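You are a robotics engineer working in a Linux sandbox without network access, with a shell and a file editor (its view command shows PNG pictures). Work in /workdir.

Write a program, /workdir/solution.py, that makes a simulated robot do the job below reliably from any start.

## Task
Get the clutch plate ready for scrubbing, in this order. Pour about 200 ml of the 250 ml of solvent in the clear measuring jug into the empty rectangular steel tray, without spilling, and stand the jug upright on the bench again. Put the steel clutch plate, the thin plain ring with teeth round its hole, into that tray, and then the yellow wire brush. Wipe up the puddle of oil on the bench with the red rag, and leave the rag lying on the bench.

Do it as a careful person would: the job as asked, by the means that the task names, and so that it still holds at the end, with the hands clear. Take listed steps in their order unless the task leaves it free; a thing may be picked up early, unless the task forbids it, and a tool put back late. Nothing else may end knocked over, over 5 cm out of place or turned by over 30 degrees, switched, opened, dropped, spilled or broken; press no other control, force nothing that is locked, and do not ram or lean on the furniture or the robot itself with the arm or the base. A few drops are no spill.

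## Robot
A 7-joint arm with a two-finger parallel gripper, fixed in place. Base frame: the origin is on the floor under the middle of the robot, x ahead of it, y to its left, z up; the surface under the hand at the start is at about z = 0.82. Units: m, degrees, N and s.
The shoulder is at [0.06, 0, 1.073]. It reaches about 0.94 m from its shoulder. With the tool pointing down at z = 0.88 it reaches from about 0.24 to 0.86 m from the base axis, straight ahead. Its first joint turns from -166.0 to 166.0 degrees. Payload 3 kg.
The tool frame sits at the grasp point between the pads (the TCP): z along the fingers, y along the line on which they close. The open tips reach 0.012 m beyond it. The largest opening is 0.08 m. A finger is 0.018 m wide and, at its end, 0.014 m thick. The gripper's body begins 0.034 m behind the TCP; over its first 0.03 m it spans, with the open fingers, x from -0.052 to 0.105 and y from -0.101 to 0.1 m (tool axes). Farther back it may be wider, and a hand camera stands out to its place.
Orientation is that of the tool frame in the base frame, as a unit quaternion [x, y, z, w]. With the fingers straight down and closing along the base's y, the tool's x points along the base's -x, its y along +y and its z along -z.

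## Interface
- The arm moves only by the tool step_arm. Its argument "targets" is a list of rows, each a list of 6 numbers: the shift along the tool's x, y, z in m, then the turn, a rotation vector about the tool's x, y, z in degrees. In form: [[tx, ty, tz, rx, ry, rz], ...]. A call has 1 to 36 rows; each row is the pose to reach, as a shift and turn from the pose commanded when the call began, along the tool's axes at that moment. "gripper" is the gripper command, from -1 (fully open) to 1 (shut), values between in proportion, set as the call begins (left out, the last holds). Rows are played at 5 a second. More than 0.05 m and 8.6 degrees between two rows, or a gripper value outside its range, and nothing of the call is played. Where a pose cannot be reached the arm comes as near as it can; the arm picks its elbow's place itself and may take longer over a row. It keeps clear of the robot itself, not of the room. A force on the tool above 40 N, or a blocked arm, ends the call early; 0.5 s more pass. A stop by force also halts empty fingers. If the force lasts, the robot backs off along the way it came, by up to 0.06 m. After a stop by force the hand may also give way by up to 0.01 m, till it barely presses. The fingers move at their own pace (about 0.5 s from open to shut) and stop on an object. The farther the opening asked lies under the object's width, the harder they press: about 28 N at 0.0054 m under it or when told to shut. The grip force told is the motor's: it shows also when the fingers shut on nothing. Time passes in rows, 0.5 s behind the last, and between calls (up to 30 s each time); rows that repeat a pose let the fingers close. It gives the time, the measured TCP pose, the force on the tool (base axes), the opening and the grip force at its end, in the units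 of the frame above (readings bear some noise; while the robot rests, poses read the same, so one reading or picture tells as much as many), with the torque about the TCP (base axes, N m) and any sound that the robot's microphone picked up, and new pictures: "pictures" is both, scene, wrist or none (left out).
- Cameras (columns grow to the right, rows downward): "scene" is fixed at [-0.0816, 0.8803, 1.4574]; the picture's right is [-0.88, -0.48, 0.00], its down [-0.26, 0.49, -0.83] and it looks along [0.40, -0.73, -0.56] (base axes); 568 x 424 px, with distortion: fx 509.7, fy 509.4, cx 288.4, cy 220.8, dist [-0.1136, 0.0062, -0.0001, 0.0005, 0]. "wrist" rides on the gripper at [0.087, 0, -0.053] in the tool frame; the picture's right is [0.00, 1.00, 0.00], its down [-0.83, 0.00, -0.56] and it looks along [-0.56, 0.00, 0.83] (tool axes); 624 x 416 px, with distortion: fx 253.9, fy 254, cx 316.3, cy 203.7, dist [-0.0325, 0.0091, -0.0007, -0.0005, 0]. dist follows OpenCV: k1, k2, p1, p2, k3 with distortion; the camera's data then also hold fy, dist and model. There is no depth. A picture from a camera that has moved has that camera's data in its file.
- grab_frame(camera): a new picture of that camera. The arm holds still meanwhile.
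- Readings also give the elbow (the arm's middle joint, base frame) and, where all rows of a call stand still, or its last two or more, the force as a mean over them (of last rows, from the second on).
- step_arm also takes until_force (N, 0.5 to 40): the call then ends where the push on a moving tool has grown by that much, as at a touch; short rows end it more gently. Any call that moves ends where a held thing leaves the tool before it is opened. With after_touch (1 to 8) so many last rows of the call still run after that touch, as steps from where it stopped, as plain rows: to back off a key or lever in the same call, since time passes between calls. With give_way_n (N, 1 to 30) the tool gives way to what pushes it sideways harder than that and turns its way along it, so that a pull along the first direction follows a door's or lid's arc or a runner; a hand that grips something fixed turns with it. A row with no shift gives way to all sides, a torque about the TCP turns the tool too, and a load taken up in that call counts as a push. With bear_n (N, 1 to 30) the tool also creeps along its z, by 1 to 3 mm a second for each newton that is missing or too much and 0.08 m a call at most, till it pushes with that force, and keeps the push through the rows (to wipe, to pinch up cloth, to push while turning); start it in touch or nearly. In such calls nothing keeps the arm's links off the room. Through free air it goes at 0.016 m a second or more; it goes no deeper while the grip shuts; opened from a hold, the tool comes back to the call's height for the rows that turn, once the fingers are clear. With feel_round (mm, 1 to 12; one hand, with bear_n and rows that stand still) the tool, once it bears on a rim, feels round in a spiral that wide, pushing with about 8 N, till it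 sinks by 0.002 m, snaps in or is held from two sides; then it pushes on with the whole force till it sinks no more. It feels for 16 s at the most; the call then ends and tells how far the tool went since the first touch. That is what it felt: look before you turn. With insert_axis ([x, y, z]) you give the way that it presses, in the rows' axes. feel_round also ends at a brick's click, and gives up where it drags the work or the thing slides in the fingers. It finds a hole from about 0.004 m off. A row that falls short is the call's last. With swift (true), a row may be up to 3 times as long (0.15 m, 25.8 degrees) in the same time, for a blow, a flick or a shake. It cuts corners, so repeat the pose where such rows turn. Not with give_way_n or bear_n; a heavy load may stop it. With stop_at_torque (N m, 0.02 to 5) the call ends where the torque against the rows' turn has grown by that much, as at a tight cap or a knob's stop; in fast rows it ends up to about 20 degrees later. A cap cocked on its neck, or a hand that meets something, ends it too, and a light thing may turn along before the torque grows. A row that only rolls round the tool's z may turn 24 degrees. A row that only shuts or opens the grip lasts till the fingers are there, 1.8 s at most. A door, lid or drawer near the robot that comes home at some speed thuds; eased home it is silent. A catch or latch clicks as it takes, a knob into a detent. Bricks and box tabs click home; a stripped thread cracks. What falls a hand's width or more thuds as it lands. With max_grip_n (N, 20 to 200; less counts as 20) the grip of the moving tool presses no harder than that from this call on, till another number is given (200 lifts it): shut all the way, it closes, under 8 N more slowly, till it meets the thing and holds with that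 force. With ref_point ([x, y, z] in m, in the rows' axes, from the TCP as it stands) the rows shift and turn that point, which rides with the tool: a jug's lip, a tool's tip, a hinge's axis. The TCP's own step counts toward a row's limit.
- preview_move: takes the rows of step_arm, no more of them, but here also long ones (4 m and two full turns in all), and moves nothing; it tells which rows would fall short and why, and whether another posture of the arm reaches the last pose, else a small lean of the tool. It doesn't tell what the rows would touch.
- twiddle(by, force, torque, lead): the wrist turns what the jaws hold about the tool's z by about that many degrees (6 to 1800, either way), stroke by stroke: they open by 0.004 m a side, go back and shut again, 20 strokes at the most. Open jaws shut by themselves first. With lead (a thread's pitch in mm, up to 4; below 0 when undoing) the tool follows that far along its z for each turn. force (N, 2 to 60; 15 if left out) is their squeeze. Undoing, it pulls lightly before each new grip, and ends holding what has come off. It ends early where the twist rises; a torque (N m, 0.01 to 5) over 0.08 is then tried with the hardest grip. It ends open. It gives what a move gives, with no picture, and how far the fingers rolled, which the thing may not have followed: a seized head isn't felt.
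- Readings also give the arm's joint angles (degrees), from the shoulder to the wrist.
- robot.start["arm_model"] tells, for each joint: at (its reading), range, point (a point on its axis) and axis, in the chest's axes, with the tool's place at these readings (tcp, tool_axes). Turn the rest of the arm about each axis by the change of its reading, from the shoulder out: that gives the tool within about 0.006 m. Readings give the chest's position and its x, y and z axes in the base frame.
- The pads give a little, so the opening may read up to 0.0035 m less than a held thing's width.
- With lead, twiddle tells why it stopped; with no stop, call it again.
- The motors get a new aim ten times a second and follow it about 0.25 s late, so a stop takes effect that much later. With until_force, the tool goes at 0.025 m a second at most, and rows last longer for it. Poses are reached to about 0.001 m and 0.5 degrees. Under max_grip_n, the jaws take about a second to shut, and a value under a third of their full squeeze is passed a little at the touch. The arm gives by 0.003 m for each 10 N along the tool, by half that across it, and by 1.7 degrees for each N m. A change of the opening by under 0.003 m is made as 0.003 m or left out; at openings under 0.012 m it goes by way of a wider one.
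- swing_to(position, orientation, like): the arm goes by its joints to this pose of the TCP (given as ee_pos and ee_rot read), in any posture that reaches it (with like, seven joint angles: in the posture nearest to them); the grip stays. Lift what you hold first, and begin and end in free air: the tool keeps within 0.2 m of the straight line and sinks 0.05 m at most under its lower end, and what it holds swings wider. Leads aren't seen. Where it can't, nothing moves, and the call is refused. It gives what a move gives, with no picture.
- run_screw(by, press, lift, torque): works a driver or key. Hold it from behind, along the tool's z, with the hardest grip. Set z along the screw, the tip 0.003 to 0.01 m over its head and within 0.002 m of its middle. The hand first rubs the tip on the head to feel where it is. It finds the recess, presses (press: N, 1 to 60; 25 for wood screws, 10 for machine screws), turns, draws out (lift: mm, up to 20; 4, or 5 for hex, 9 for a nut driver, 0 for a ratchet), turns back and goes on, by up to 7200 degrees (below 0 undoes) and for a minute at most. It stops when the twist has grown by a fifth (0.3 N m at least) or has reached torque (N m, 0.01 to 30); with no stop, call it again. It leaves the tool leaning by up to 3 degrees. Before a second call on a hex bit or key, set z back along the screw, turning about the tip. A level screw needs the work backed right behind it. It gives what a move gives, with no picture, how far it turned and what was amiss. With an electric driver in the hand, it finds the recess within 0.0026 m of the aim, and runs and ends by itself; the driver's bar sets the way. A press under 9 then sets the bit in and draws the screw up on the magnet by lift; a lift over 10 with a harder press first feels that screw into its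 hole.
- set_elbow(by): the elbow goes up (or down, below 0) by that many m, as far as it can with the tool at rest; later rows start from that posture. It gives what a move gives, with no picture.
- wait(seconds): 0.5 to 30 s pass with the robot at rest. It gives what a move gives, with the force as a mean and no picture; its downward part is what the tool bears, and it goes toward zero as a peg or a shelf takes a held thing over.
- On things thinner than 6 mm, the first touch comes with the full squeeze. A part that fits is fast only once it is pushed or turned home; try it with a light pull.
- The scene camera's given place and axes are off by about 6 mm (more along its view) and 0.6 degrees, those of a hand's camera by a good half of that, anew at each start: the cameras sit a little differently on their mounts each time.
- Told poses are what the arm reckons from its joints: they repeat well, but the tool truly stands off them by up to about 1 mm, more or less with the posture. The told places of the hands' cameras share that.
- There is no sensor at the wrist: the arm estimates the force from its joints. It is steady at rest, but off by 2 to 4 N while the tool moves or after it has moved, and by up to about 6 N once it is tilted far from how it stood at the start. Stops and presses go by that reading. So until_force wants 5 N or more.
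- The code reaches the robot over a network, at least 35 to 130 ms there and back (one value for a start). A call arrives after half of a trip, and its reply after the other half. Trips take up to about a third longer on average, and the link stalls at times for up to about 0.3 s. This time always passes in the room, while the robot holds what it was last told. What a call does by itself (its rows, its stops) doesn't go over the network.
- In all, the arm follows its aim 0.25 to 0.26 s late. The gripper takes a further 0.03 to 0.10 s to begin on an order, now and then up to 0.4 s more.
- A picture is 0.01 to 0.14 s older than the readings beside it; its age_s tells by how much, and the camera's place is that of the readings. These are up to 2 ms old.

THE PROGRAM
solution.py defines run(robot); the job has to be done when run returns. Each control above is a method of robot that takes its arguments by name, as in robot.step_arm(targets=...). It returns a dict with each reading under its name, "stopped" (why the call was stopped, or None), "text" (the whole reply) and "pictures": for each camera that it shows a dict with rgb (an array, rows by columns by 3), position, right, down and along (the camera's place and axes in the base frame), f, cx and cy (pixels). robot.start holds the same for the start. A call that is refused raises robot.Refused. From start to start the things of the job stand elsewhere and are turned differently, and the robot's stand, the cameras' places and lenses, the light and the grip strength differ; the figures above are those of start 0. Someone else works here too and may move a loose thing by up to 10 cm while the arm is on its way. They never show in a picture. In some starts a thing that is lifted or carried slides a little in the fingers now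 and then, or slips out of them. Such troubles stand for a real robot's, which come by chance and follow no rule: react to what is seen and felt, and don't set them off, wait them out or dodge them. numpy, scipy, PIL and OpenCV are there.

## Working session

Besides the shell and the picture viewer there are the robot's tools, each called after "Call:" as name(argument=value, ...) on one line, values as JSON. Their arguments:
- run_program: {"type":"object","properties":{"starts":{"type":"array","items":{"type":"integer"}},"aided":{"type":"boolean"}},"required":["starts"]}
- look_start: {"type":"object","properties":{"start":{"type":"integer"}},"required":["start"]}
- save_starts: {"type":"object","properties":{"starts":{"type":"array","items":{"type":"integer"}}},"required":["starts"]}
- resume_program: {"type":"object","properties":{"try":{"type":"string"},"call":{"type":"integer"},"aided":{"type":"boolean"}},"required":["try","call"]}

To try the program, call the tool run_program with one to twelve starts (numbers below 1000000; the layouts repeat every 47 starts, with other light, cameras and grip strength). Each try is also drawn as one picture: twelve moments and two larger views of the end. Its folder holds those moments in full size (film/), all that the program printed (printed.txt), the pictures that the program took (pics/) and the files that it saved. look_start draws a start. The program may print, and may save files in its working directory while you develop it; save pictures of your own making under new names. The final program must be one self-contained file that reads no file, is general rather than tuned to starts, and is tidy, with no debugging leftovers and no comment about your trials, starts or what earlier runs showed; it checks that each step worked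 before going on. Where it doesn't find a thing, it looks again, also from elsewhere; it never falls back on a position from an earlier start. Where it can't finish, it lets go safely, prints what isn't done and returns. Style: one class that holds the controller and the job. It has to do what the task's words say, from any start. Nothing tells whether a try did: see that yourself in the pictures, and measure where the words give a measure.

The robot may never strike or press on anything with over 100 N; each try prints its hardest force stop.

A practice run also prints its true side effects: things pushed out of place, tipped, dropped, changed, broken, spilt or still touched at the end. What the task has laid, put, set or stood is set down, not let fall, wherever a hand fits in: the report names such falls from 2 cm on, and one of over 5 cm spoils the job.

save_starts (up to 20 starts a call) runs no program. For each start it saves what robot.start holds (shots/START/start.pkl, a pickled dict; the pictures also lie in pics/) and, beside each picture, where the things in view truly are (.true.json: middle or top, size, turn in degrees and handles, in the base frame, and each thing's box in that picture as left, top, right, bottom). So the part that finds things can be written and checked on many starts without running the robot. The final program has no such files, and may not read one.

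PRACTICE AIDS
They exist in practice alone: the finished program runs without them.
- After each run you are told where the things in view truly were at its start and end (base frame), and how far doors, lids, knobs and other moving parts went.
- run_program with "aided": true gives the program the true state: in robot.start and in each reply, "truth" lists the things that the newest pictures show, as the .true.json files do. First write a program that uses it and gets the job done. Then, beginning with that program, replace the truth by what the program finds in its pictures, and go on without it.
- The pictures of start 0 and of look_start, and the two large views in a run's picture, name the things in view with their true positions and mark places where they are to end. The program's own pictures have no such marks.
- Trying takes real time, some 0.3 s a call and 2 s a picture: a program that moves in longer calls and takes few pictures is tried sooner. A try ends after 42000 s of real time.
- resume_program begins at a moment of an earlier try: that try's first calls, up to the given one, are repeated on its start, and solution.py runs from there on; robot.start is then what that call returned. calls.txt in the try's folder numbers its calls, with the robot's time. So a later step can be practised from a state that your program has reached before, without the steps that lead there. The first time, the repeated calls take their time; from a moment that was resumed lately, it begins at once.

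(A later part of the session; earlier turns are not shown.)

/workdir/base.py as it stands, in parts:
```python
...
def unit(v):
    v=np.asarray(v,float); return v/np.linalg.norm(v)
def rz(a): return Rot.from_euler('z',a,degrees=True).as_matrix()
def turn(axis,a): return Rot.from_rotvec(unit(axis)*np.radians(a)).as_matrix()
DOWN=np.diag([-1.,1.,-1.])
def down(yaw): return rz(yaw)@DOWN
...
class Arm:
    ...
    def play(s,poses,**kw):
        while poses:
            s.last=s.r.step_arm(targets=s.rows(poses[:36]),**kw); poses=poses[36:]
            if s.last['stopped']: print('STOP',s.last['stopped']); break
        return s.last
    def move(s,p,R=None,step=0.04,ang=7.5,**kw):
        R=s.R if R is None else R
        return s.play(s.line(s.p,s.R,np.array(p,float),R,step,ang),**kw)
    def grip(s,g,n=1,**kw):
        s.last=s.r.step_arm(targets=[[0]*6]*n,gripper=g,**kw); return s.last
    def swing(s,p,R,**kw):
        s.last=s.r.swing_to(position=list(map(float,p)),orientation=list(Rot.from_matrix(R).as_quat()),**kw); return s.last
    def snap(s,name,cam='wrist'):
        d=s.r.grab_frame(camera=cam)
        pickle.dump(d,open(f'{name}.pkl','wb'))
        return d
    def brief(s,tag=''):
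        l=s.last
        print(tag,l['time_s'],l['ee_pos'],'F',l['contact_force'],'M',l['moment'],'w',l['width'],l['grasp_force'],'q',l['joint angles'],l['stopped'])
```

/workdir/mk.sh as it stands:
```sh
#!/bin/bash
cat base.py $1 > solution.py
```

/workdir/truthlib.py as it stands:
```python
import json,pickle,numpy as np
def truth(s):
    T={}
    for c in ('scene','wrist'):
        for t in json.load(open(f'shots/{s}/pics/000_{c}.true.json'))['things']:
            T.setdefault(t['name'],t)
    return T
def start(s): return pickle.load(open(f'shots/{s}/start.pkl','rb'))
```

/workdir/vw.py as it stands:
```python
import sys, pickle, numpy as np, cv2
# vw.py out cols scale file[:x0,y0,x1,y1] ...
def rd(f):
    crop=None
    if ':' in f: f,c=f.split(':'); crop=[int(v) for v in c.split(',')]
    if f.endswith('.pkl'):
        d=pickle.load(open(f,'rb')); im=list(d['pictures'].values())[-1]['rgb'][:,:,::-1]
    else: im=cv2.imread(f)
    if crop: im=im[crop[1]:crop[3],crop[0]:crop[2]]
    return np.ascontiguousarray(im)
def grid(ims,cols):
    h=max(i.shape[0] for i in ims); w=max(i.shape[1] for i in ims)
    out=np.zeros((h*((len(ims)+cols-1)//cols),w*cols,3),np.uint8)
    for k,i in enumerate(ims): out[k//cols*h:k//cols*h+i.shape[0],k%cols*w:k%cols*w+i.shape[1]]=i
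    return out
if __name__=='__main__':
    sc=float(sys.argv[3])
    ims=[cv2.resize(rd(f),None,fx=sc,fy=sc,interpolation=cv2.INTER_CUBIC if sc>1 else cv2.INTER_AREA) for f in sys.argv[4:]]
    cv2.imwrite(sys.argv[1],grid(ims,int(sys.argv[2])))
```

View /workdir/tmp/a.png

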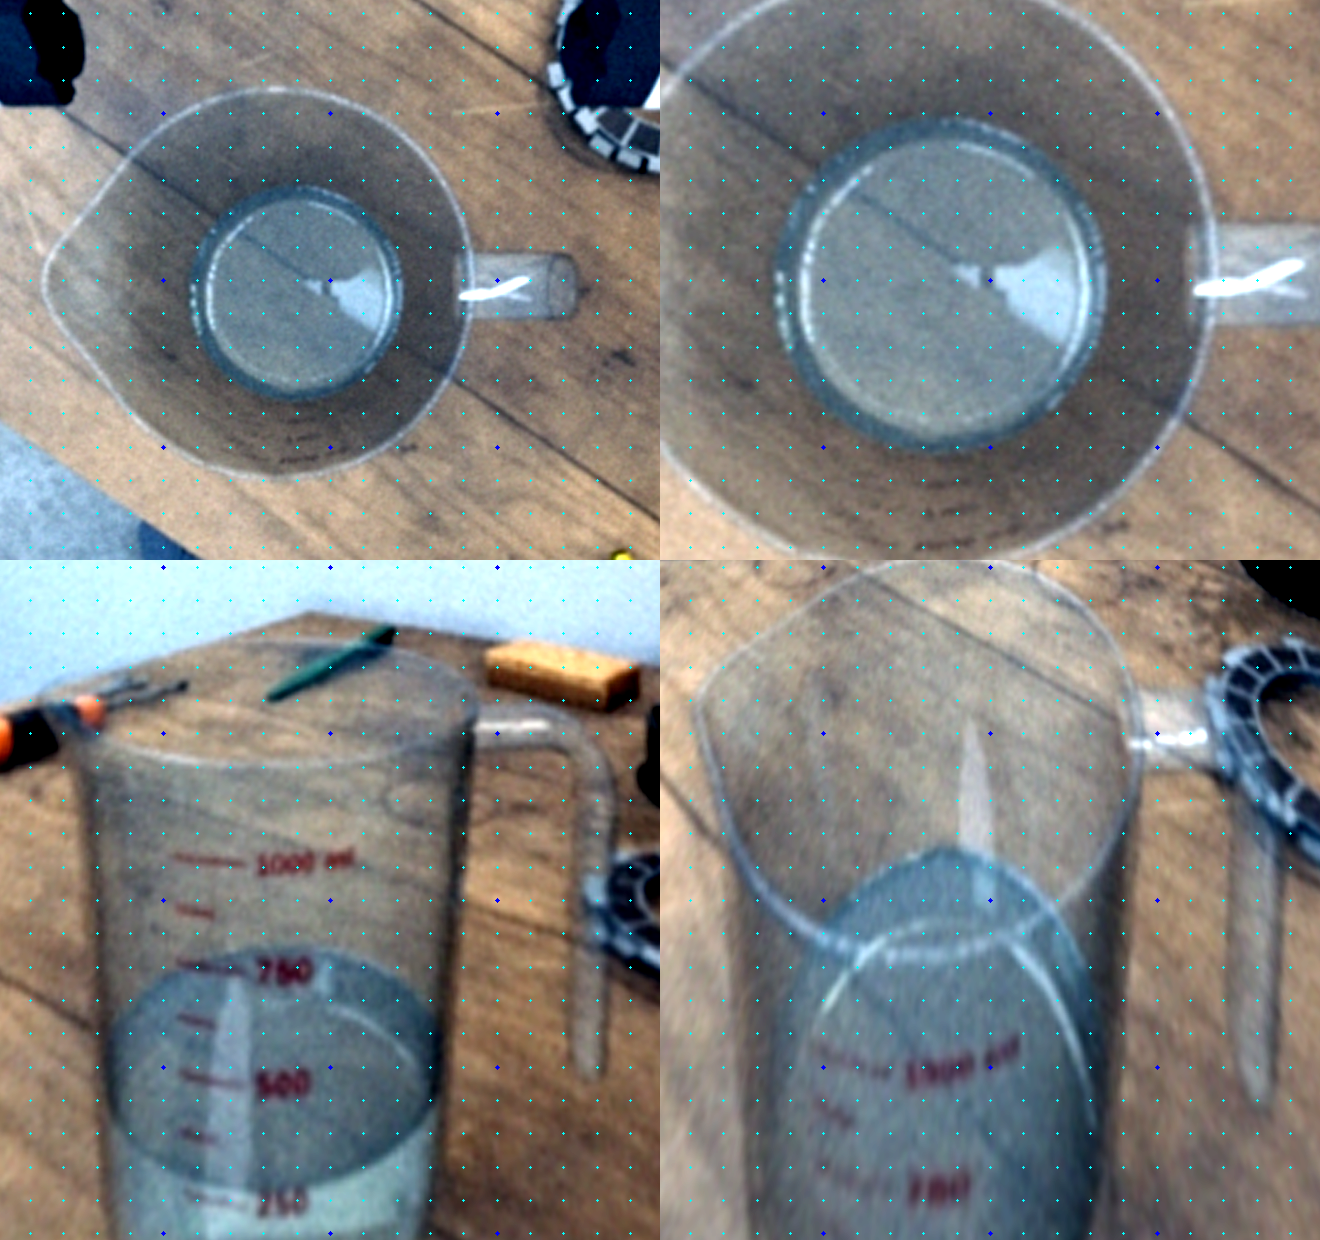

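```bash
cd /workdir; cat >> base.py <<'E'

class Kin:
    def __init__(s,start):
        m=start['arm_model']; s.at=np.array(m['at']); s.lo,s.hi=np.array(m['range']).T
        C=np.array(start['chest axes']).T; c=np.array(start['chest position'])
        s.pt=np.array(m['point'])@C.T+c; s.ax=np.array([unit(a) for a in np.array(m['axis'])@C.T])
        s.tcp=C@np.array(m['tcp'])+c; s.R0=Rot.from_matrix(C@np.array(m['tool_axes']).T).as_matrix()
        s.K=np.array([np.cross(np.eye(3),a) for a in s.ax]); s.K2=s.K@s.K
    def fk(s,q):
        d=np.radians(q-s.at); E=np.eye(3)+np.sin(d)[:,None,None]*s.K+(1-np.cos(d))[:,None,None]*s.K2
        R=np.eye(3); t=np.zeros(3); P=np.empty((7,3)); A=np.empty((7,3))
        for i in range(7):
            P[i]=R@s.pt[i]+t; A[i]=R@s.ax[i]
            R=R@E[i]; t=P[i]-R@s.pt[i]
        return R@s.tcp+t,R@s.R0,P,A
    def ik(s,p,R,q,it=30):
        q=np.array(q,float); mid=(s.lo+s.hi)/2; half=(s.hi-s.lo)/2
        for k in range(it):
            p0,R0,P,A=s.fk(q)
            e=np.r_[p-p0,0.3*Rot.from_matrix(R@R0.T).as_rotvec()]
            J=np.vstack([np.cross(A,p0-P).T,0.3*A.T])
            Ji=J.T@np.linalg.inv(J@J.T+1e-4*np.eye(6))
            x=(q-mid)/half; g=-0.3*x**5; g[2]-=0.1*x[2]
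            dq=Ji@e+(np.eye(7)-Ji@J)@g
            dq*=min(1,0.3/max(abs(dq).max(),1e-9))
            q=np.clip(q+np.degrees(dq),s.lo,s.hi)
            if np.linalg.norm(e)<5e-4 and abs(dq).max()<0.004: break
        p0,R0,_,_=s.fk(q)
        return q,np.linalg.norm(np.r_[p-p0,0.3*Rot.from_matrix(R@R0.T).as_rotvec()])
    def margin(s,q): return min((q-s.lo).min(),(s.hi-q).min())
E
python3 - <<'E'
from base import *
from truthlib import *
np.set_printoptions(precision=0,suppress=True,linewidth=150)
st=start(0); K=Kin(st)
print(K.fk(np.array([13.2, 9.9, -2.9, 125.1, 0.6, 58.9, -0.1]))[0]*1000, K.fk(np.array([91.2, -67.1, -68.6, 167.7, -60.4, 72.9, 78.2]))[0]*1000)
# pour feasibility against spout azimuth (relative to radial)
for r in (0.62,0.7,0.85):
  for phi in (0,30):
    for side in (1,-1):
        out=[]
        for az in range(-180,180,30):
            q=np.array([0,10,0,110,0,80,0.]); ms=[]; 
            # jug frame: x to spout
            G=turn([0,1,0],-phi)@(DOWN if side==1 else down(180))
            q[6]=((-(az+(0 if side==1 else 180))+45+180)%360-180)-45
            for th in range(0,86,7):
                Rj=rz(az)@turn([0,1,0],th)
                lip=np.array([r,0,0.82+0.09+0.145*np.cos(np.radians(th))])
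                p=lip+Rj@np.array([-0.165,0,-0.03])
                q,e=K.ik(p,Rj@G,q,100 if th==0 else 20); ms.append(K.margin(q) if e<2e-3 else -99)
            out.append(min(ms))
        print(r,phi,side,np.array(out))
E
```

```text
[553.  90. 935.] [291. 164. 931.]
0.62 0 1 [-99.   8.  16.  18.  42.  29.   9.  29.  42.  59.  44.  33.]
0.62 0 -1 [-99.  33.  44.  59.  42.  29.   9.   4. -99. -99. -99. -99.]
0.62 30 1 [-99. -99.   8.  32.  12.  15.   3.  16.  40.  60.  48. -99.]
0.62 30 -1 [-99. -99.  48.  60.  40.  16.   8.  19. -99. -99.   8. -99.]
0.7 0 1 [-99. -99.   9.  31.  44. -99. -99. -99.  51.  70.  60.  30.]
0.7 0 -1 [-99.  30.  60.  70.  51. -99. -99. -99.   7.  21. -99. -99.]
0.7 30 1 [-99. -99. -99.  28.  16.  29. -99.  29.  54.  70. -99. -99.]
0.7 30 -1 [-99. -99. -99.  70.  54.  29. -99. -99.   4.  19. -99. -99.]
0.85 0 1 [-99 -99 -99 -99 -99 -99 -99 -99 -99 -99 -99 -99]
0.85 0 -1 [-99 -99 -99 -99 -99 -99 -99 -99 -99 -99 -99 -99]
0.85 30 1 [-99 -99 -99 -99 -99 -99 -99 -99 -99 -99 -99 -99]
0.85 30 -1 [-99 -99 -99 -99 -99 -99 -99 -99 -99 -99 -99 -99]
```

```bash
cd /workdir; cat > e2.py <<'E'
def run(robot):
    a=Arm(robot); K=Kin(robot.start)
    j=a.T['measuring jug']; c=np.array(j['centre']); yaw=j['yaw']+180
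    Rj=rz(yaw); o=np.r_[c[:2],0.82]+Rj@[0.0145,0,0]
    g=np.array([-0.093,0,0.119]); G=DOWN
    p=o+Rj@g
    a.swing(p+[0,0,0.1],Rj@G); a.brief('above'); a.snap('above')
    a.move(p,Rj@G,step=0.02); a.brief('at'); a.snap('at')
    a.grip(1,4); a.brief('grip'); a.snap('grip')
    a.move(p+[0,0,0.1],Rj@G,step=0.01); a.brief('lift'); a.snap('lift'); a.snap('lift_s','scene')
    tr=np.array(a.T['wash tray']['centre'])
    lipj=np.array([0.071,0,0.145])
    def pose(th,az=135):
        R=rz(az)@turn([0,1,0],th)
        lip=np.r_[tr[:2],0.82+0.075+0.15*np.cos(np.radians(th))]
        return lip+R@(g-lipj),R@G
    a.move(*pose(0),step=0.02,ang=4); a.brief('over'); a.snap('over')
    t0=0
    for th in (40,55,60,65,70,75):
        a.play([pose(t) for t in np.arange(t0+1,th+0.1,1 if th>40 else 3)]); t0=th
        a.last=robot.wait(seconds=2); a.brief(th); print(a.last['text'].split('chest axes')[1][60:]); r=a.snap(f'p{th}'); a.snap(f'ps{th}','scene')
        print([t for t in r['truth'] if t['name'] in('measuring jug','wash tray')])
    a.play([pose(t) for t in np.arange(t0-3,-0.1,-3)]); a.snap('after')
    a.move(p+[0,0,0.1],Rj@G,step=0.02,ang=4)
    a.move(p+[0,0,0.01],Rj@G,step=0.02,ang=4)
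    a.move(p-[0,0,0.01],Rj@G,step=0.004,until_force=5); a.brief('down')
    a.grip(-1,4); a.move(a.p+[0,0,0.1]); a.snap('end')
E
./mk.sh e2.py
```

```text
(no output)
```

Call:
run_program(starts=[0], aided=true)

```text
start 0: the program ran to its end; ended at 65 s after 43 calls; force stops 0; side effects: none; picture: runs/006_start0/film.png
truly, at the start (base frame, m): measuring jug middle [0.179, 0.419, 0.892], turned -11.0 degrees; wash tray middle [0.587, 0.29, 0.847], turned 135.0 degrees; workbench top top [0.593, 0.338, 0.82], turned -45.0 degrees; steel clutch plate middle [0.653, -0.045, 0.821], turned -7.0 degrees; yellow wire brush middle [0.303, 0.163, 0.826], turned -91.0 degrees; red rag middle [0.806, 0.142, 0.823], its own corners [[0.833, -0.022, 0.821], [0.963, 0.157, 0.821], [0.778, 0.302, 0.821], [0.642, 0.122, 0.821]], 99% lying open; friction disc middle [0.38, 0.508, 0.828], turned 71.0 degrees; friction disc middle [0.378, 0.51, 0.825], turned 58.0 degrees; friction disc middle [0.377, 0.511, 0.822], turned 45.0 degrees
truly, at the end (base frame, m): measuring jug middle [0.179, 0.419, 0.892], turned -11.0 degrees; wash tray middle [0.6, 0.284, 0.847], turned 135.0 degrees; yellow wire brush middle [0.303, 0.163, 0.826], turned -91.0 degrees; red rag middle [0.806, 0.142, 0.823], its own corners [[0.833, -0.022, 0.821], [0.963, 0.157, 0.821], [0.778, 0.302, 0.821], [0.642, 0.122, 0.821]], 99% lying open; friction disc middle [0.38, 0.508, 0.828], turned 71.0 degrees; friction disc middle [0.378, 0.51, 0.825], turned 58.0 degrees; friction disc middle [0.377, 0.511, 0.822], turned 45.0 degrees; clutch basket middle [0.483, 0.631, 0.84], turned 45.0 degrees
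, 1.116], 'handles': [[0.695, 0.182, 1.086]]}, {'name': 'wash tray', 'centre': [0.601, 0.284, 0.847], 'size': [0.238, 0.168, 0.055], 'yaw': 135.0, 'tilt': 0, 'foot_top_z': [0.82, 0.875]}]
60 33.1 [0.6614, 0.2152, 1.0987] F [2.9, 1.2, 0.6] M [0.02, 0.3, -0.26] w 0.022 27.9 q [151.6, -26.2, -109.1, 110.4, -86.9, 83.7, -62.7] None

[{'name': 'measuring jug', 'centre': [0.678, 0.2, 1.008], 'size': [0.173, 0.12, 0.145], 'yaw': -46.0, 'tilt': 73, 'foot_top_z': [0.904, 1.112], 'handles': [[0.689, 0.188, 1.087]]}, {'name': 'wash tray', 'centre': [0.601, 0.284, 0.847], 'size': [0.238, 0.168, 0.055], 'yaw': 135.0, 'tilt': 0, 'foot_top_z': [0.82, 0.875]}]
65 37.6 [0.6528, 0.2249, 1.0959] F [3.4, 1.2, 0.6] M [0.06, 0.3, -0.4] w 0.022 28.0 q [153.7, -28.4, -108.1, 111.9, -92.8, 89.7, -59.2] None

[{'name': 'measuring jug', 'centre': [0.675, 0.203, 1.008], 'size': [0.173, 0.12, 0.145], 'yaw': -47.0, 'tilt': 79, 'foot_top_z': [0.909, 1.107], 'handles': [[0.681, 0.197, 1.088]]}, {'name': 'wash tray', 'centre': [0.601, 0.284, 0.847], 'size': [0.238, 0.168, 0.055], 'yaw': 135.0, 'tilt': 0, 'foot_top_z': [0.82, 0.875]}]
70 42.0 [0.6441, 0.2328, 1.0915] F [4.1, 2.2, 0.6] M [0.09, 0.31, -0.38] w 0.022 28.3 q [156.6, -29.8, -108.8, 113.0, -96.6, 94.7, -56.7] None

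[{'name': 'measuring jug', 'centre': [0.671, 0.206, 1.006], 'size': [0.173, 0.12, 0.145], 'yaw': -46.0, 'tilt': 84, 'foot_top_z': [0.912, 1.101], 'handles': [[0.672, 0.205, 1.087]]}, {'name': 'wash tray', 'centre': [0.601, 0.284, 0.847], 'size': [0.238, 0.168, 0.055], 'yaw': 135.0, 'tilt': 0, 'foot_top_z': [0.82, 0.875]}]
75 46.5 [0.6339, 0.2424, 1.0854] F [4.3, 0.8, 2.5] M [0.25, 0.34, -0.29] w 0.022 28.1 q [159.1, -32.8, -108.4, 114.3, -101.5, 101.2, -54.3] None

[{'name': 'measuring jug', 'centre': [0.666, 0.211, 1.004], 'size': [0.173, 0.12, 0.145], 'yaw': -51.0, 'tilt': 88, 'foot_top_z': [0.915, 1.093], 'handles': [[0.662, 0.214, 1.085]]}, {'name': 'wash tray', 'centre': [0.601, 0.284, 0.847], 'size': [0.238, 0.168, 0.055], 'yaw': 135.0, 'tilt': 0, 'foot_top_z': [0.82, 0.875]}]
STOP stopped in row 5: the force on the tool changed by as much as was asked; the commanded pose now lies on the row's line, as far along as the tool got
down 61.5 [0.2572, 0.4035, 0.9394] F [2.0, -0.7, 2.4] M [-0.01, 0.1, -0.02] w 0.022 27.6 q [150.2, -53.6, -84.3, 140.7, -61.2, 65.9, -62.6] stopped in row 5: the force on the tool changed by as much as was asked; the commanded pose now lies on the row's line, as far along as the tool got
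```

```bash
cd /workdir; d=runs/006_start0; grep -v "^\[{" $d/printed.txt | grep . | cut -c1-170; grep "^\[{" $d/printed.txt | cut -c1-130;  python3 vw.py tmp/a.png 3 0.7 $d/{above,grip,lift,over,lift_s,ps40,p40,ps55,p55,ps75,after,end}.pkl
```

```text
above 3.7 [0.2556, 0.404, 1.0386] F [1.5, 0.0, 1.2] M [0.09, 0.15, -0.08] w 0.08 0.1 q [121.5, -25.3, -54.4, 138.8, -24.0, 59.1, -86.5] None
at 5.4 [0.2565, 0.4043, 0.9393] F [-0.6, -0.1, 0.7] M [-0.08, 0.08, -0.07] w 0.08 0.1 q [130.5, -11.3, -67.6, 145.4, -16.3, 40.3, -93.2] None
grip 7.3 [0.2565, 0.4043, 0.9391] F [-0.1, -1.4, 0.7] M [0.02, 0.29, -0.04] w 0.022 28.1 q [130.4, -11.2, -67.5, 145.4, -16.2, 40.2, -92.9] None
lift 10.0 [0.2567, 0.4032, 1.0392] F [0.6, 0.0, -4.5] M [-0.03, -0.03, -0.12] w 0.022 27.5 q [120.6, -25.5, -53.6, 139.2, -24.3, 58.7, -85.8] None
over 16.1 [0.7031, 0.177, 1.015] F [0.3, 0.2, -2.7] M [-0.28, -0.17, -0.03] w 0.022 27.5 q [148.4, -38.9, -120.0, 92.6, -35.2, 69.8, -99.8] None
40 22.2 [0.688, 0.1888, 1.0956] F [2.3, 0.3, -2.4] M [-0.23, 0.32, -0.22] w 0.022 27.8 q [149.3, -24.1, -115.2, 103.9, -66.0, 70.7, -77.4] None
55 28.7 [0.6682, 0.2088, 1.1007] F [3.8, 1.2, -0.7] M [-0.03, 0.4, -0.3] w 0.022 28.2 q [151.0, -24.2, -111.0, 109.1, -81.8, 79.1, -65.7] None
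60 33.1 [0.6614, 0.2152, 1.0987] F [2.9, 1.2, 0.6] M [0.02, 0.3, -0.26] w 0.022 27.9 q [151.6, -26.2, -109.1, 110.4, -86.9, 83.7, -62.7] None
65 37.6 [0.6528, 0.2249, 1.0959] F [3.4, 1.2, 0.6] M [0.06, 0.3, -0.4] w 0.022 28.0 q [153.7, -28.4, -108.1, 111.9, -92.8, 89.7, -59.2] None
70 42.0 [0.6441, 0.2328, 1.0915] F [4.1, 2.2, 0.6] M [0.09, 0.31, -0.38] w 0.022 28.3 q [156.6, -29.8, -108.8, 113.0, -96.6, 94.7, -56.7] None
75 46.5 [0.6339, 0.2424, 1.0854] F [4.3, 0.8, 2.5] M [0.25, 0.34, -0.29] w 0.022 28.1 q [159.1, -32.8, -108.4, 114.3, -101.5, 101.2, -54.3] None
STOP stopped in row 5: the force on the tool changed by as much as was asked; the commanded pose now lies on the row's line, as far along as the tool got
down 61.5 [0.2572, 0.4035, 0.9394] F [2.0, -0.7, 2.4] M [-0.01, 0.1, -0.02] w 0.022 27.6 q [150.2, -53.6, -84.3, 140.7, -61.2, 65.9, -62.6] stopped in row 5: the force on
[{'name': 'measuring jug', 'centre': [0.681, 0.196, 1.003], 'size': [0.173, 0.12, 0.145], 'yaw': -45.0, 'tilt': 53, 'foot_top_z': 
[{'name': 'measuring jug', 'centre': [0.679, 0.198, 1.009], 'size': [0.173, 0.12, 0.145], 'yaw': -46.0, 'tilt': 69, 'foot_top_z': 
[{'name': 'measuring jug', 'centre': [0.678, 0.2, 1.008], 'size': [0.173, 0.12, 0.145], 'yaw': -46.0, 'tilt': 73, 'foot_top_z': [0
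[{'name': 'measuring jug', 'centre': [0.675, 0.203, 1.008], 'size': [0.173, 0.12, 0.145], 'yaw': -47.0, 'tilt': 79, 'foot_top_z': 
[{'name': 'measuring jug', 'centre': [0.671, 0.206, 1.006], 'size': [0.173, 0.12, 0.145], 'yaw': -46.0, 'tilt': 84, 'foot_top_z': 
[{'name': 'measuring jug', 'centre': [0.666, 0.211, 1.004], 'size': [0.173, 0.12, 0.145], 'yaw': -51.0, 'tilt': 88, 'foot_top_z': 
```

View /workdir/tmp/a.png

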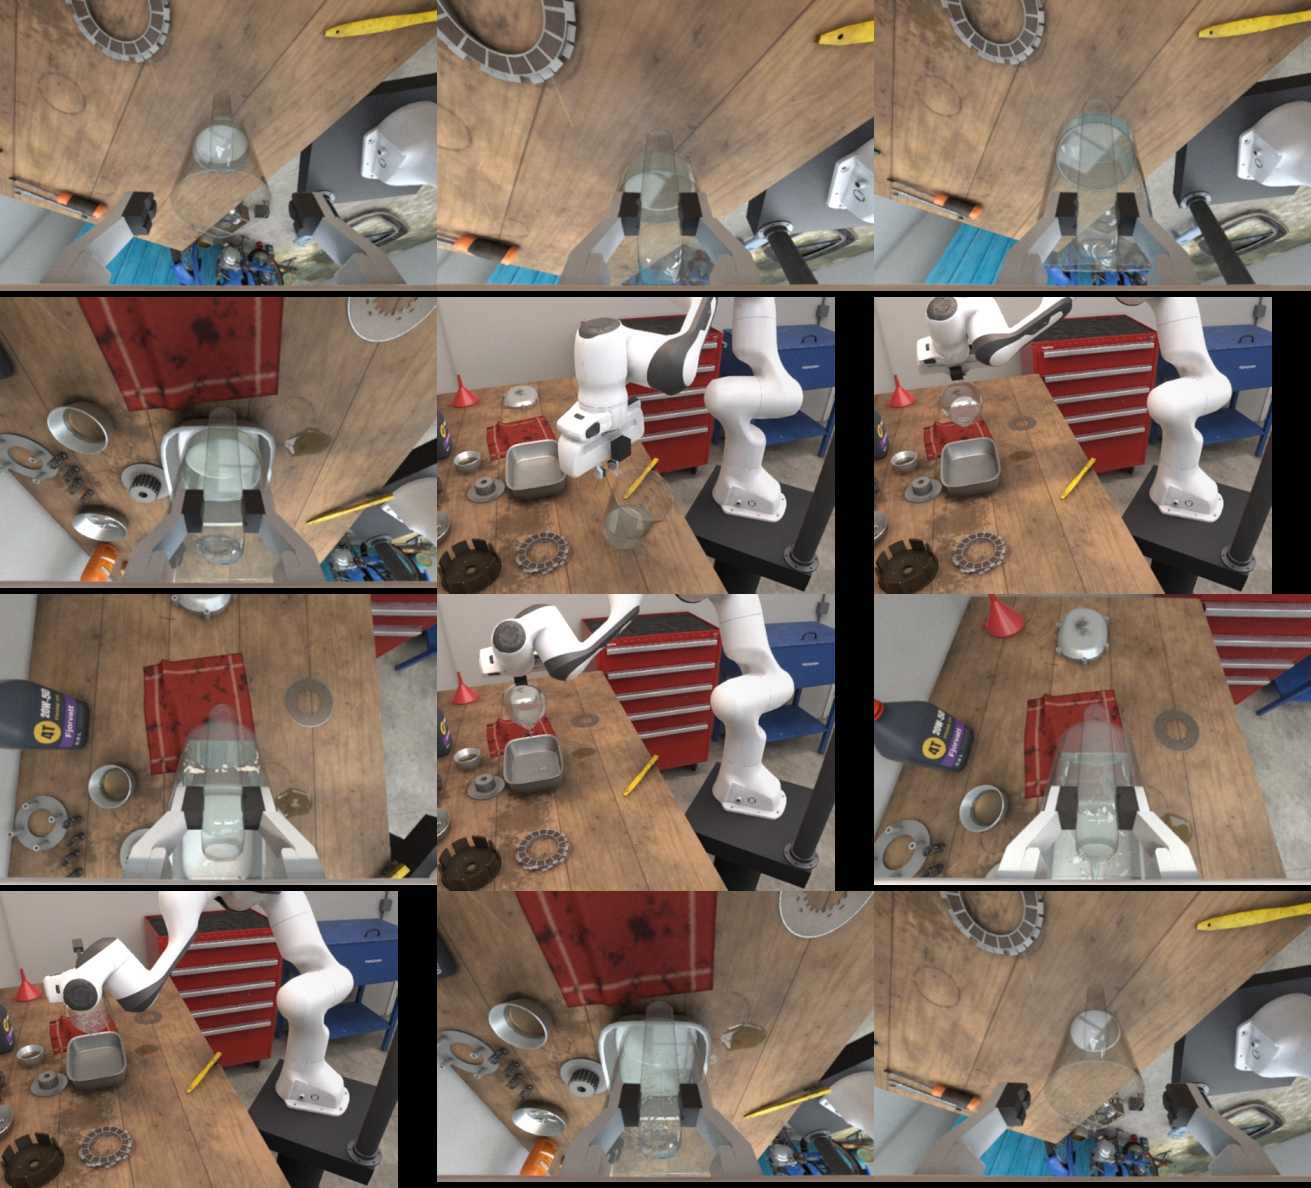

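```bash
cd /workdir; cat > e3.py <<'E'
def op(w): return 1-2*w/0.08
def run(robot):
    a=Arm(robot); K=Kin(robot.start)
    def tr(n):
        for t in a.snap('x','scene')['truth']:
            if t['name']==n: print('   ',{k:v for k,v in t.items() if k not in('box','size')})
    c=np.array(a.T['steel clutch plate']['centre']); T=np.array(a.T['wash tray']['centre'])
    R=down(0); p=np.r_[c[:2],0.832]+R@[0,0.04,0]
    a.swing(p+[0,0,0.06],R); a.grip(op(0.046),3); a.snap('above')
    a.move(p+[0,0,0.008],R,step=0.02)
    a.move(p-[0,0,0.008],R,step=0.002,until_force=6); a.brief('touch')
    a.last=robot.wait(seconds=0.5); a.brief('rest')
    a.grip(1,3); a.brief('grip'); a.snap('grip')
    a.move(a.p+[0,0,0.1],R,step=0.01); a.brief('lift'); a.snap('lift'); tr('steel clutch plate')
    R=down(45); p=np.r_[T[:2],0.832]+R@[0,0.04,0]
    a.move(p+[0,0,0.1],R,step=0.02); a.snap('over')
    a.move(p+[0,0,0.02],R,step=0.02); a.brief()
    a.move(p-[0,0,0.008],R,step=0.002,until_force=6); a.brief('touch'); tr('steel clutch plate'); a.snap('in'); a.snap('in_s','scene')
    a.grip(op(0.04),3); a.move(a.p+[0,0,0.12]); tr('steel clutch plate'); a.snap('out')
    b=a.T['yellow wire brush']; R=down(b['yaw']+90+90); p=np.r_[b['centre'][:2],0.836]
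    a.swing(p+[0,0,0.08],R); a.grip(op(0.06),2); a.snap('babove')
    a.move(p,R,step=0.02); a.grip(1,3); a.brief('brush'); a.move(p+[0,0,0.1],R,step=0.02); a.snap('blift'); tr('yellow wire brush')
    R=down(135); p=np.r_[T[:2],0.836]
    a.move(p+[0,0,0.1],R,step=0.02); a.move(p+[0,0,0.03],R,step=0.02); a.move(p-[0,0,0.008],R,step=0.002,until_force=6); a.brief('touch'); tr('yellow wire brush');a.snap('bin_s','scene')
    a.grip(op(0.04),3); a.move(a.p+[0,0,0.12]); tr('yellow wire brush'); a.snap('bout')
    R=down(0); p=np.array([0.73,0.12,0.833])
    a.move(p+[0,0,0.13],R); a.grip(op(0.07),2); a.move(p+[0,0,0.01],R,step=0.02)
    a.move(p-[0,0,0.008],R,step=0.002,until_force=6); a.brief('touch')
    a.grip(1,6,bear_n=6); a.brief('pinch'); a.snap('pinch')
    a.move(p+[0,0,0.08],R,step=0.01); a.brief('lift'); a.snap('rlift'); a.snap('rlift_s','scene'); tr('red rag')
E
./mk.sh e3.py
```

```text
(no output)
```

Call:
run_program(starts=[0], aided=true)

```text
start 0: the program ran to its end; ended at 60 s after 49 calls; force stops 0; side effects: rag was laid on the spill, not wiped over it; picture: runs/007_start0/film.png
truly, at the start (base frame, m): measuring jug middle [0.179, 0.419, 0.892], turned -11.0 degrees; wash tray middle [0.587, 0.29, 0.847], turned 135.0 degrees; workbench top top [0.593, 0.338, 0.82], turned -45.0 degrees; steel clutch plate middle [0.653, -0.045, 0.821], turned -7.0 degrees; yellow wire brush middle [0.303, 0.163, 0.826], turned -91.0 degrees; red rag middle [0.806, 0.142, 0.823], its own corners [[0.833, -0.022, 0.821], [0.963, 0.157, 0.821], [0.778, 0.302, 0.821], [0.642, 0.122, 0.821]], 99% lying open; friction disc middle [0.38, 0.508, 0.828], turned 71.0 degrees; friction disc middle [0.378, 0.51, 0.825], turned 58.0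 degrees; friction disc middle [0.377, 0.511, 0.822], turned 45.0 degrees
truly, at the end (base frame, m): measuring jug middle [0.179, 0.419, 0.892], turned -11.0 degrees; wash tray middle [0.588, 0.29, 0.847], turned 135.0 degrees; workbench top top [0.593, 0.338, 0.82], turned -45.0 degrees; steel clutch plate middle [0.587, 0.292, 0.825], turned 35.0 degrees; yellow wire brush middle [0.587, 0.29, 0.83], turned -45.0 degrees; red rag middle [0.806, 0.156, 0.823], its own corners [[0.808, -0.006, 0.821], [0.963, 0.157, 0.821], [0.779, 0.302, 0.821], [0.646, 0.166, 0.821]], 93% lying open; oil dish middle [0.812, 0.359, 0.838], turned 45.0 degrees; clutch hub middle [0.67, 0.416, 0.837], turned 45.0 degrees; purple-label oil bottle middle [0.967, 0.345, 0.919], turned -45.0 degrees; red cap middle [0.967, 0.345, 1.01], turned -45.0 degrees; clutch spring middle [0.819, 0.469, 0.835], turned 45.0 degrees; sprocket cover middle [1.028, -0.093, 0.834], turned 133.0 degrees; clutch spring middle [0.789, 0.488, 0.835], turned 45.0 degrees; clutch spring middle [0.771, 0.517, 0.835], turned 45.0 degrees; clutch spring middle [0.741, 0.536, 0.835], turned 45.0 degrees; clutch pressure plate middle [0.866, 0.526, 0.832], turned 65.0 degrees
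[0.5583, 0.3184, 0.8398] F [0.3, -0.2, 0.6] M [0.07, 0.13, 0.08] w 0.0288 26.7 q [23.2, 27.5, 9.3, 118.4, -7.1, 34.4, -7.9] stopped in row 9: the force on the tool changed by as much as was asked; the commanded pose now lies on the row's line, as far along as the tool got
    {'name': 'steel clutch plate', 'centre': [0.587, 0.292, 0.828], 'yaw': 36.0, 'tilt': 1, 'foot_top_z': [0.827, 0.83]}
    {'name': 'steel clutch plate', 'centre': [0.587, 0.292, 0.825], 'yaw': 36.0, 'tilt': 0, 'foot_top_z': [0.824, 0.826]}
brush 31.0 [0.3031, 0.1627, 0.8359] F [0.4, -0.5, 1.2] M [0.02, 0.13, 0.03] w 0.0141 28.5 q [89.0, -15.7, -70.0, 171.8, -47.9, 20.1, -23.2] None
    {'name': 'yellow wire brush', 'centre': [0.303, 0.163, 0.926], 'yaw': -91.0, 'tilt': 5, 'foot_top_z': [0.906, 0.946]}
STOP stopped in row 17: the force on the tool changed by as much as was asked; the commanded pose now lies on the row's line, as far along as the tool got
touch 42.3 [0.5868, 0.29, 0.841] F [1.2, 1.0, 0.0] M [-0.17, 0.21, 0.09] w 0.0141 28.4 q [155.1, -48.8, -122.2, 112.1, -54.1, 51.8, -72.9] stopped in row 17: the force on the tool changed by as much as was asked; the commanded pose now lies on the row's line, as far along as the tool got
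    {'name': 'yellow wire brush', 'centre': [0.587, 0.29, 0.831], 'yaw': -45.0, 'tilt': 5, 'foot_top_z': [0.811, 0.85]}
    {'name': 'yellow wire brush', 'centre': [0.587, 0.29, 0.83], 'yaw': -45.0, 'tilt': 5, 'foot_top_z': [0.81, 0.85]}
STOP stopped in row 7: the force on the tool changed by as much as was asked; the commanded pose now lies on the row's line, as far along as the tool got
touch 54.9 [0.7302, 0.1197, 0.835] F [0.1, -0.4, 1.8] M [0.06, 0.15, 0.1] w 0.0701 0.1 q [149.0, -55.9, -128.9, 92.7, -50.2, 56.9, 36.9] stopped in row 7: the force on the tool changed by as much as was asked; the commanded pose now lies on the row's line, as far along as the tool got
pinch 57.7 [0.7303, 0.1204, 0.8343] F [-1.0, -1.1, 6.7] M [-0.01, 0.15, 0.08] w 0.0 21.5 q [149.2, -56.0, -129.0, 92.7, -50.4, 56.8, 37.1] None
lift 60.0 [0.7293, 0.1193, 0.9104] F [0.9, -0.9, -2.3] M [0.07, 0.07, -0.12] w 0.0 21.6 q [145.5, -50.2, -123.1, 93.2, -46.2, 63.0, 35.2] None
    {'name': 'red rag', 'centre': [0.806, 0.156, 0.823], 'corners': [[0.779, 0.302, 0.821], [0.646, 0.166, 0.821], [0.808, -0.006, 0.821], [0.963, 0.157, 0.821]], 'top_z': 0.842, 'own_corners': [[0.808, -0.006, 0.821], [0.963, 0.157, 0.821], [0.779, 0.302, 0.821], [0.646, 0.166, 0.821]], 'lies_open': 0.93}
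```

```bash
cd /workdir; d=runs/007_start0; head -9 $d/printed.txt | cut -c1-130;  python3 vw.py tmp/a.png 3 0.7 $d/{above,grip,lift,in,in_s,out,babove,bin_s,bout,pinch,rlift,rlift_s}.pkl
```

```text
STOP stopped in row 8: the force on the tool changed by as much as was asked; the commanded pose now lies on the row's line, as fa
touch 7.3 [0.6526, -0.0044, 0.832] F [-0.2, -0.4, 1.2] M [0.12, 0.06, 0.14] w 0.046 0.1 q [4.8, 28.5, -5.2, 117.7, 4.4, 34.2, -3.6
rest 8.4 [0.6526, -0.0044, 0.832] F [0.2, -0.5, 0.6] M [0.11, 0.06, 0.14] w 0.046 0.0 q [4.9, 28.5, -5.2, 117.7, 4.3, 34.2, -3.6] 
grip 9.9 [0.6526, -0.0044, 0.832] F [0.4, -0.7, 0.2] M [0.12, 0.02, 0.11] w 0.0288 27.9 q [4.8, 28.5, -5.2, 117.7, 4.4, 34.2, -3.7
lift 12.6 [0.6522, -0.0045, 0.9319] F [0.8, 0.4, -2.6] M [-0.05, 0.12, -0.06] w 0.0288 27.0 q [5.6, 17.5, -6.3, 117.3, 2.4, 45.4, 
    {'name': 'steel clutch plate', 'centre': [0.653, -0.043, 0.921], 'yaw': -9.0, 'tilt': 0, 'foot_top_z': [0.92, 0.922]}
 18.3 [0.5593, 0.3185, 0.8532] F [1.1, -0.5, 0.5] M [-0.04, 0.13, 0.01] w 0.0288 27.4 q [23.3, 26.0, 9.3, 118.3, -7.0, 36.0, -7.7]
STOP stopped in row 9: the force on the tool changed by as much as was asked; the commanded pose now lies on the row's line, as fa
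touch 20.8 [0.5583, 0.3184, 0.8398] F [0.3, -0.2, 0.6] M [0.07, 0.13, 0.08] w 0.0288 26.7 q [23.2, 27.5, 9.3, 118.4, -7.1, 34.4, -
```

View /workdir/tmp/a.png

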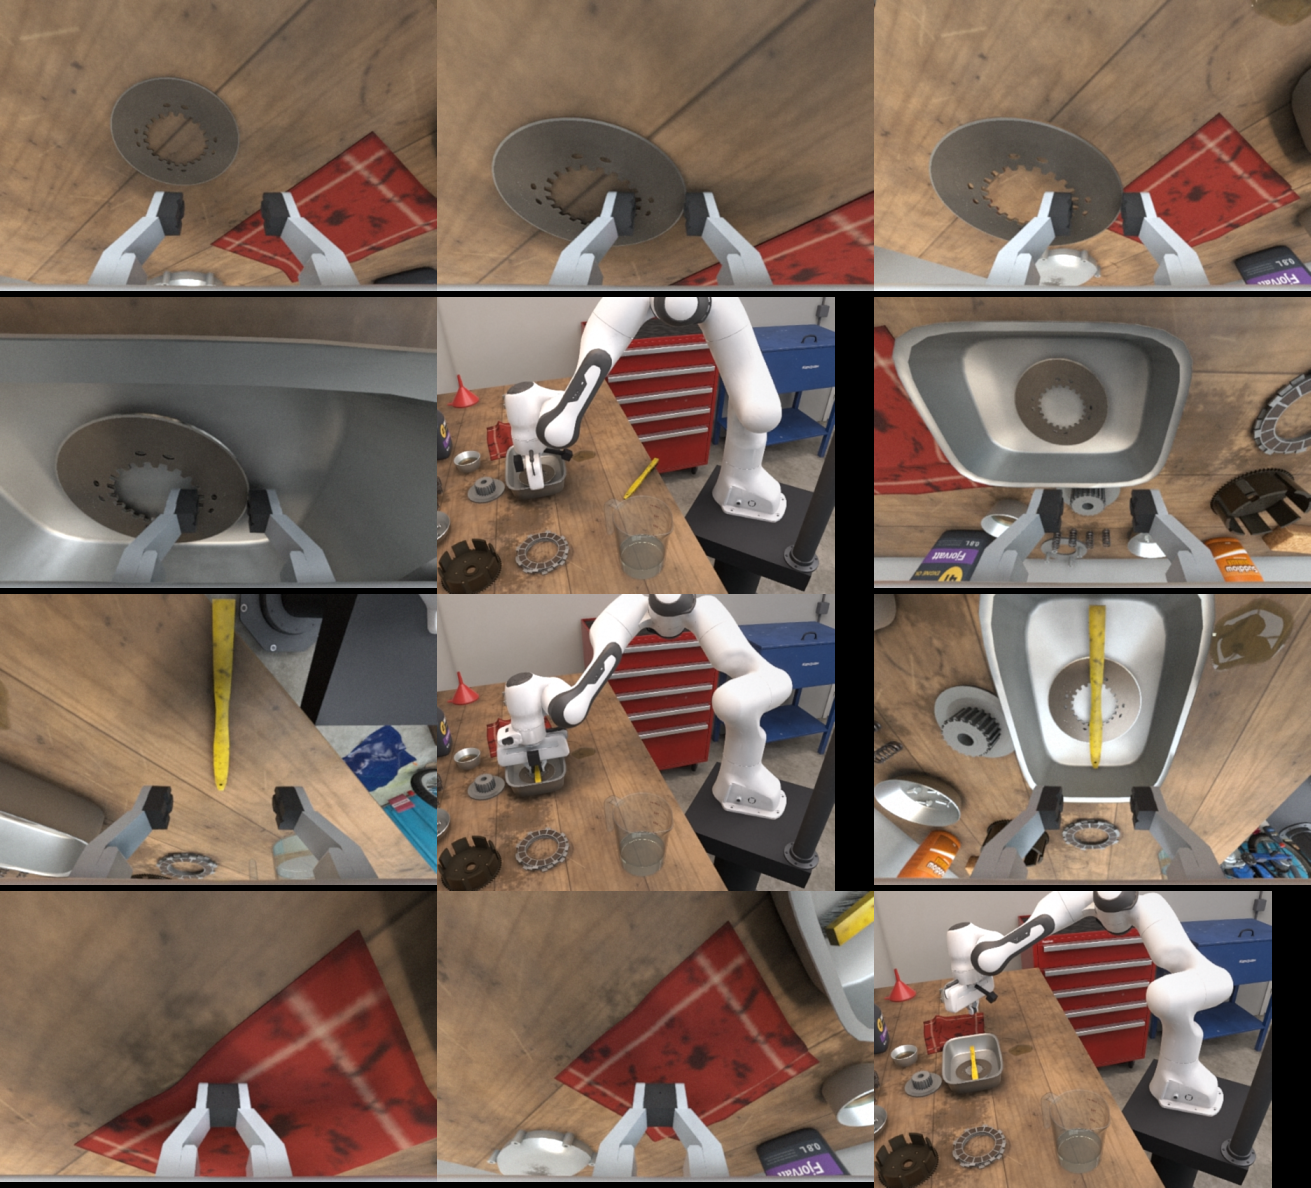

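```bash
cd /workdir; cat > e4.py <<'E'
def op(w): return 1-2*w/0.08
def run(robot):
    a=Arm(robot); K=Kin(robot.start)
    def tr(n):
        for t in a.snap('x','scene')['truth']:
            if t['name']==n: return t
    for k,(F,w,yaw,ins) in enumerate([(12,0.08,0,0.1),(20,0.08,35,0.1),(8,0.06,-55,0.1),(15,0.05,0,0.1)]):
        t=tr('red rag'); C=np.array(t['corners']); c=C[np.argmin(np.hypot(C[:,0],C[:,1]))]
        p=c+unit(np.array(t['centre'])-c)*ins; p[2]=0.833; R=down(yaw)
        a.move(p+[0,0,0.1],R,gripper=op(w)); a.move(p+[0,0,0.01],R,step=0.02)
        a.move(p-[0,0,0.008],R,step=0.002,until_force=6); a.brief('touch')
        a.grip(op(w),5,bear_n=F); a.brief('bear')
        a.grip(1,8,bear_n=F); a.brief('pinch'); a.snap(f'pinch{k}')
        a.move(p+[0,0,0.06],R,step=0.01); a.brief('lift'); a.snap(f'lift{k}'); a.snap(f'lift_s{k}','scene'); t=tr('red rag'); print(t['centre'],t['top_z'])
        a.move(p+[0,0,0.01],R,step=0.01); a.grip(-1,3); a.move(p+[0,0,0.1],R)
E
./mk.sh e4.py
```

```text
(no output)
```

Call:
run_program(starts=[0], aided=true)

```text
start 0: the program ran to its end; ended at 87 s after 56 calls; force stops 0; side effects: rag was laid on the spill, not wiped over it; picture: runs/008_start0/film.png
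truly, at the start (base frame, m): measuring jug middle [0.179, 0.419, 0.892], turned -11.0 degrees; wash tray middle [0.587, 0.29, 0.847], turned 135.0 degrees; workbench top top [0.593, 0.338, 0.82], turned -45.0 degrees; steel clutch plate middle [0.653, -0.045, 0.821], turned -7.0 degrees; yellow wire brush middle [0.303, 0.163, 0.826], turned -91.0 degrees; red rag middle [0.806, 0.142, 0.823], its own corners [[0.833, -0.022, 0.821], [0.963, 0.157, 0.821], [0.778, 0.302, 0.821], [0.642, 0.122, 0.821]], 99% lying open; friction disc middle [0.38, 0.508, 0.828], turned 71.0 degrees; friction disc middle [0.378, 0.51, 0.825], turned 58.0 degrees; friction disc middle [0.377, 0.511, 0.822], turned 45.0 degrees
truly, at the end (base frame, m): measuring jug middle [0.179, 0.419, 0.892], turned -11.0 degrees; wash tray middle [0.587, 0.29, 0.847], turned 135.0 degrees; workbench top top [0.593, 0.338, 0.82], turned -45.0 degrees; steel clutch plate middle [0.653, -0.045, 0.821], turned -7.0 degrees; yellow wire brush middle [0.303, 0.163, 0.826], turned -91.0 degrees; red rag middle [0.767, 0.166, 0.826], its own corners [[0.699, 0.072, 0.824], [0.912, 0.162, 0.821], [0.731, 0.315, 0.821], [0.684, 0.094, 0.821]], 69% lying open; oil dish middle [0.812, 0.359, 0.838], turned 45.0 degrees; purple-label oil bottle middle [0.967, 0.345, 0.919], turned -45.0 degrees; red cap middle [0.967, 0.345, 1.01], turned -45.0 degrees; clutch hub middle [0.67, 0.416, 0.837], turned 45.0 degrees; clutch spring middle [0.819, 0.469, 0.835], turned 45.0 degrees; clutch spring middle [0.789, 0.488, 0.835], turned 45.0 degrees; sprocket cover middle [1.028, -0.093, 0.834], turned 133.0 degrees; clutch spring middle [0.771, 0.517, 0.835], turned 45.0 degrees; clutch spring middle [0.741,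 0.536, 0.835], turned 45.0 degrees; clutch pressure plate middle [0.866, 0.526, 0.832], turned 65.0 degrees
l changed by as much as was asked; the commanded pose now lies on the row's line, as far along as the tool got
bear 29.6 [0.7693, 0.145, 0.8331] F [-4.7, -3.2, 20.4] M [0.17, 0.31, 0.07] w 0.08 0.1 q [13.7, 47.8, -2.8, 82.6, 2.9, 49.5, -24.7] None
pinch 36.6 [0.7707, 0.1458, 0.8332] F [-1.0, 0.5, 20.8] M [-0.05, 0.16, -0.14] w 0.0068 3.2 q [13.7, 47.9, -2.7, 82.4, 2.8, 49.4, -24.8] None
lift 38.6 [0.7657, 0.1434, 0.8799] F [0.6, 0.3, 0.4] M [-0.06, 0.14, -0.1] w 0.0023 27.0 q [13.8, 43.0, -2.9, 83.3, 2.1, 54.4, -24.5] None
[0.777, 0.152, 0.842] 0.89
STOP stopped in row 8: the force on the tool changed by as much as was asked; the commanded pose now lies on the row's line, as far along as the tool got
touch 50.5 [0.775, 0.1549, 0.8341] F [0.6, -0.4, 4.0] M [0.11, 0.14, -0.06] w 0.0596 0.1 q [23.5, 50.4, -15.0, 79.2, 14.2, 52.5, 60.0] stopped in row 8: the force on the tool changed by as much as was asked; the commanded pose now lies on the row's line, as far along as the tool got
bear 52.1 [0.7752, 0.155, 0.8338] F [-1.2, -0.6, 9.4] M [0.05, 0.25, -0.04] w 0.0598 0.4 q [23.5, 50.5, -14.9, 79.0, 14.2, 52.6, 60.0] None
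pinch 59.2 [0.7758, 0.1553, 0.8343] F [-1.5, -0.8, 8.1] M [0.15, -0.02, 0.02] w 0.0067 9.9 q [23.5, 50.4, -14.9, 79.3, 14.2, 52.0, 60.0] None
lift 61.1 [0.7741, 0.1546, 0.8883] F [1.6, -0.4, -0.5] M [-0.02, 0.21, -0.21] w 0.0054 6.0 q [23.7, 45.3, -15.5, 79.8, 13.4, 57.0, 60.3] None
[0.776, 0.148, 0.853] 0.9
STOP stopped in row 8: the force on the tool changed by as much as was asked; the commanded pose now lies on the row's line, as far along as the tool got
touch 72.0 [0.7828, 0.1526, 0.8345] F [0.0, -0.8, 3.2] M [-0.03, 0.09, 0.09] w 0.05 0.2 q [15.9, 50.7, -5.4, 77.0, 5.0, 52.7, 9.3] stopped in row 8: the force on the tool changed by as much as was asked; the commanded pose now lies on the row's line, as far along as the tool got
bear 73.6 [0.7835, 0.153, 0.8339] F [-3.0, -2.2, 15.6] M [-0.42, 0.02, -0.01] w 0.0503 1.0 q [16.2, 50.8, -5.6, 77.0, 4.7, 52.3, 9.7] None
pinch 80.6 [0.7844, 0.1515, 0.834] F [0.8, -3.1, 14.2] M [-0.13, 0.08, 0.06] w 0.0048 3.4 q [15.9, 51.0, -5.5, 76.7, 4.8, 52.5, 9.7] None
STOP stopped in row 5: the held thing left the tool; the commanded pose is now the measured one
lift 82.1 [0.7805, 0.1529, 0.8634] F [0.8, 0.4, -0.7] M [-0.1, 0.17, -0.12] w 0.0 21.5 q [15.9, 47.6, -5.3, 77.8, 4.9, 55.1, 9.6] stopped in row 5: the held thing left the tool; the commanded pose is now the measured one
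[0.767, 0.165, 0.826] 0.853
```

```bash
cd /workdir; d=runs/008_start0; sed -i 's/^        print(tag,l\[.time_s.\].*/        print(tag,l["time_s"],l["ee_pos"],"F",l["contact_force"],"w",l["width"],l["grasp_force"],(l["stopped"] or "")[:60])/; s/print(.STOP.,s.last\[.stopped.\]); break/break/' base.py; head -7 $d/printed.txt | cut -c1-100;  python3 vw.py tmp/a.png 3 0.7 $d/{pinch0,lift0,lift_s0,pinch1,lift1,lift_s1,pinch2,lift2,lift_s2}.pkl
```

```text
STOP stopped in row 8: the force on the tool changed by as much as was asked; the commanded pose now
touch 6.9 [0.7422, 0.134, 0.8337] F [1.0, -0.6, 1.8] M [0.1, 0.13, 0.01] w 0.08 0.1 q [19.4, 43.1, -
bear 8.5 [0.7424, 0.1341, 0.8334] F [-1.3, -0.4, 12.7] M [0.0, 0.3, -0.11] w 0.08 0.1 q [19.4, 43.1,
pinch 15.5 [0.7432, 0.1347, 0.8337] F [0.9, -1.5, 12.2] M [0.09, 0.23, -0.09] w 0.0023 11.4 q [19.5,
lift 17.5 [0.7401, 0.133, 0.8862] F [-0.4, 0.2, -2.1] M [-0.05, 0.06, -0.12] w 0.0023 11.5 q [19.6, 
[0.789, 0.146, 0.836] 0.887
STOP stopped in row 8: the force on the tool changed by as much as was asked; the commanded pose now
```

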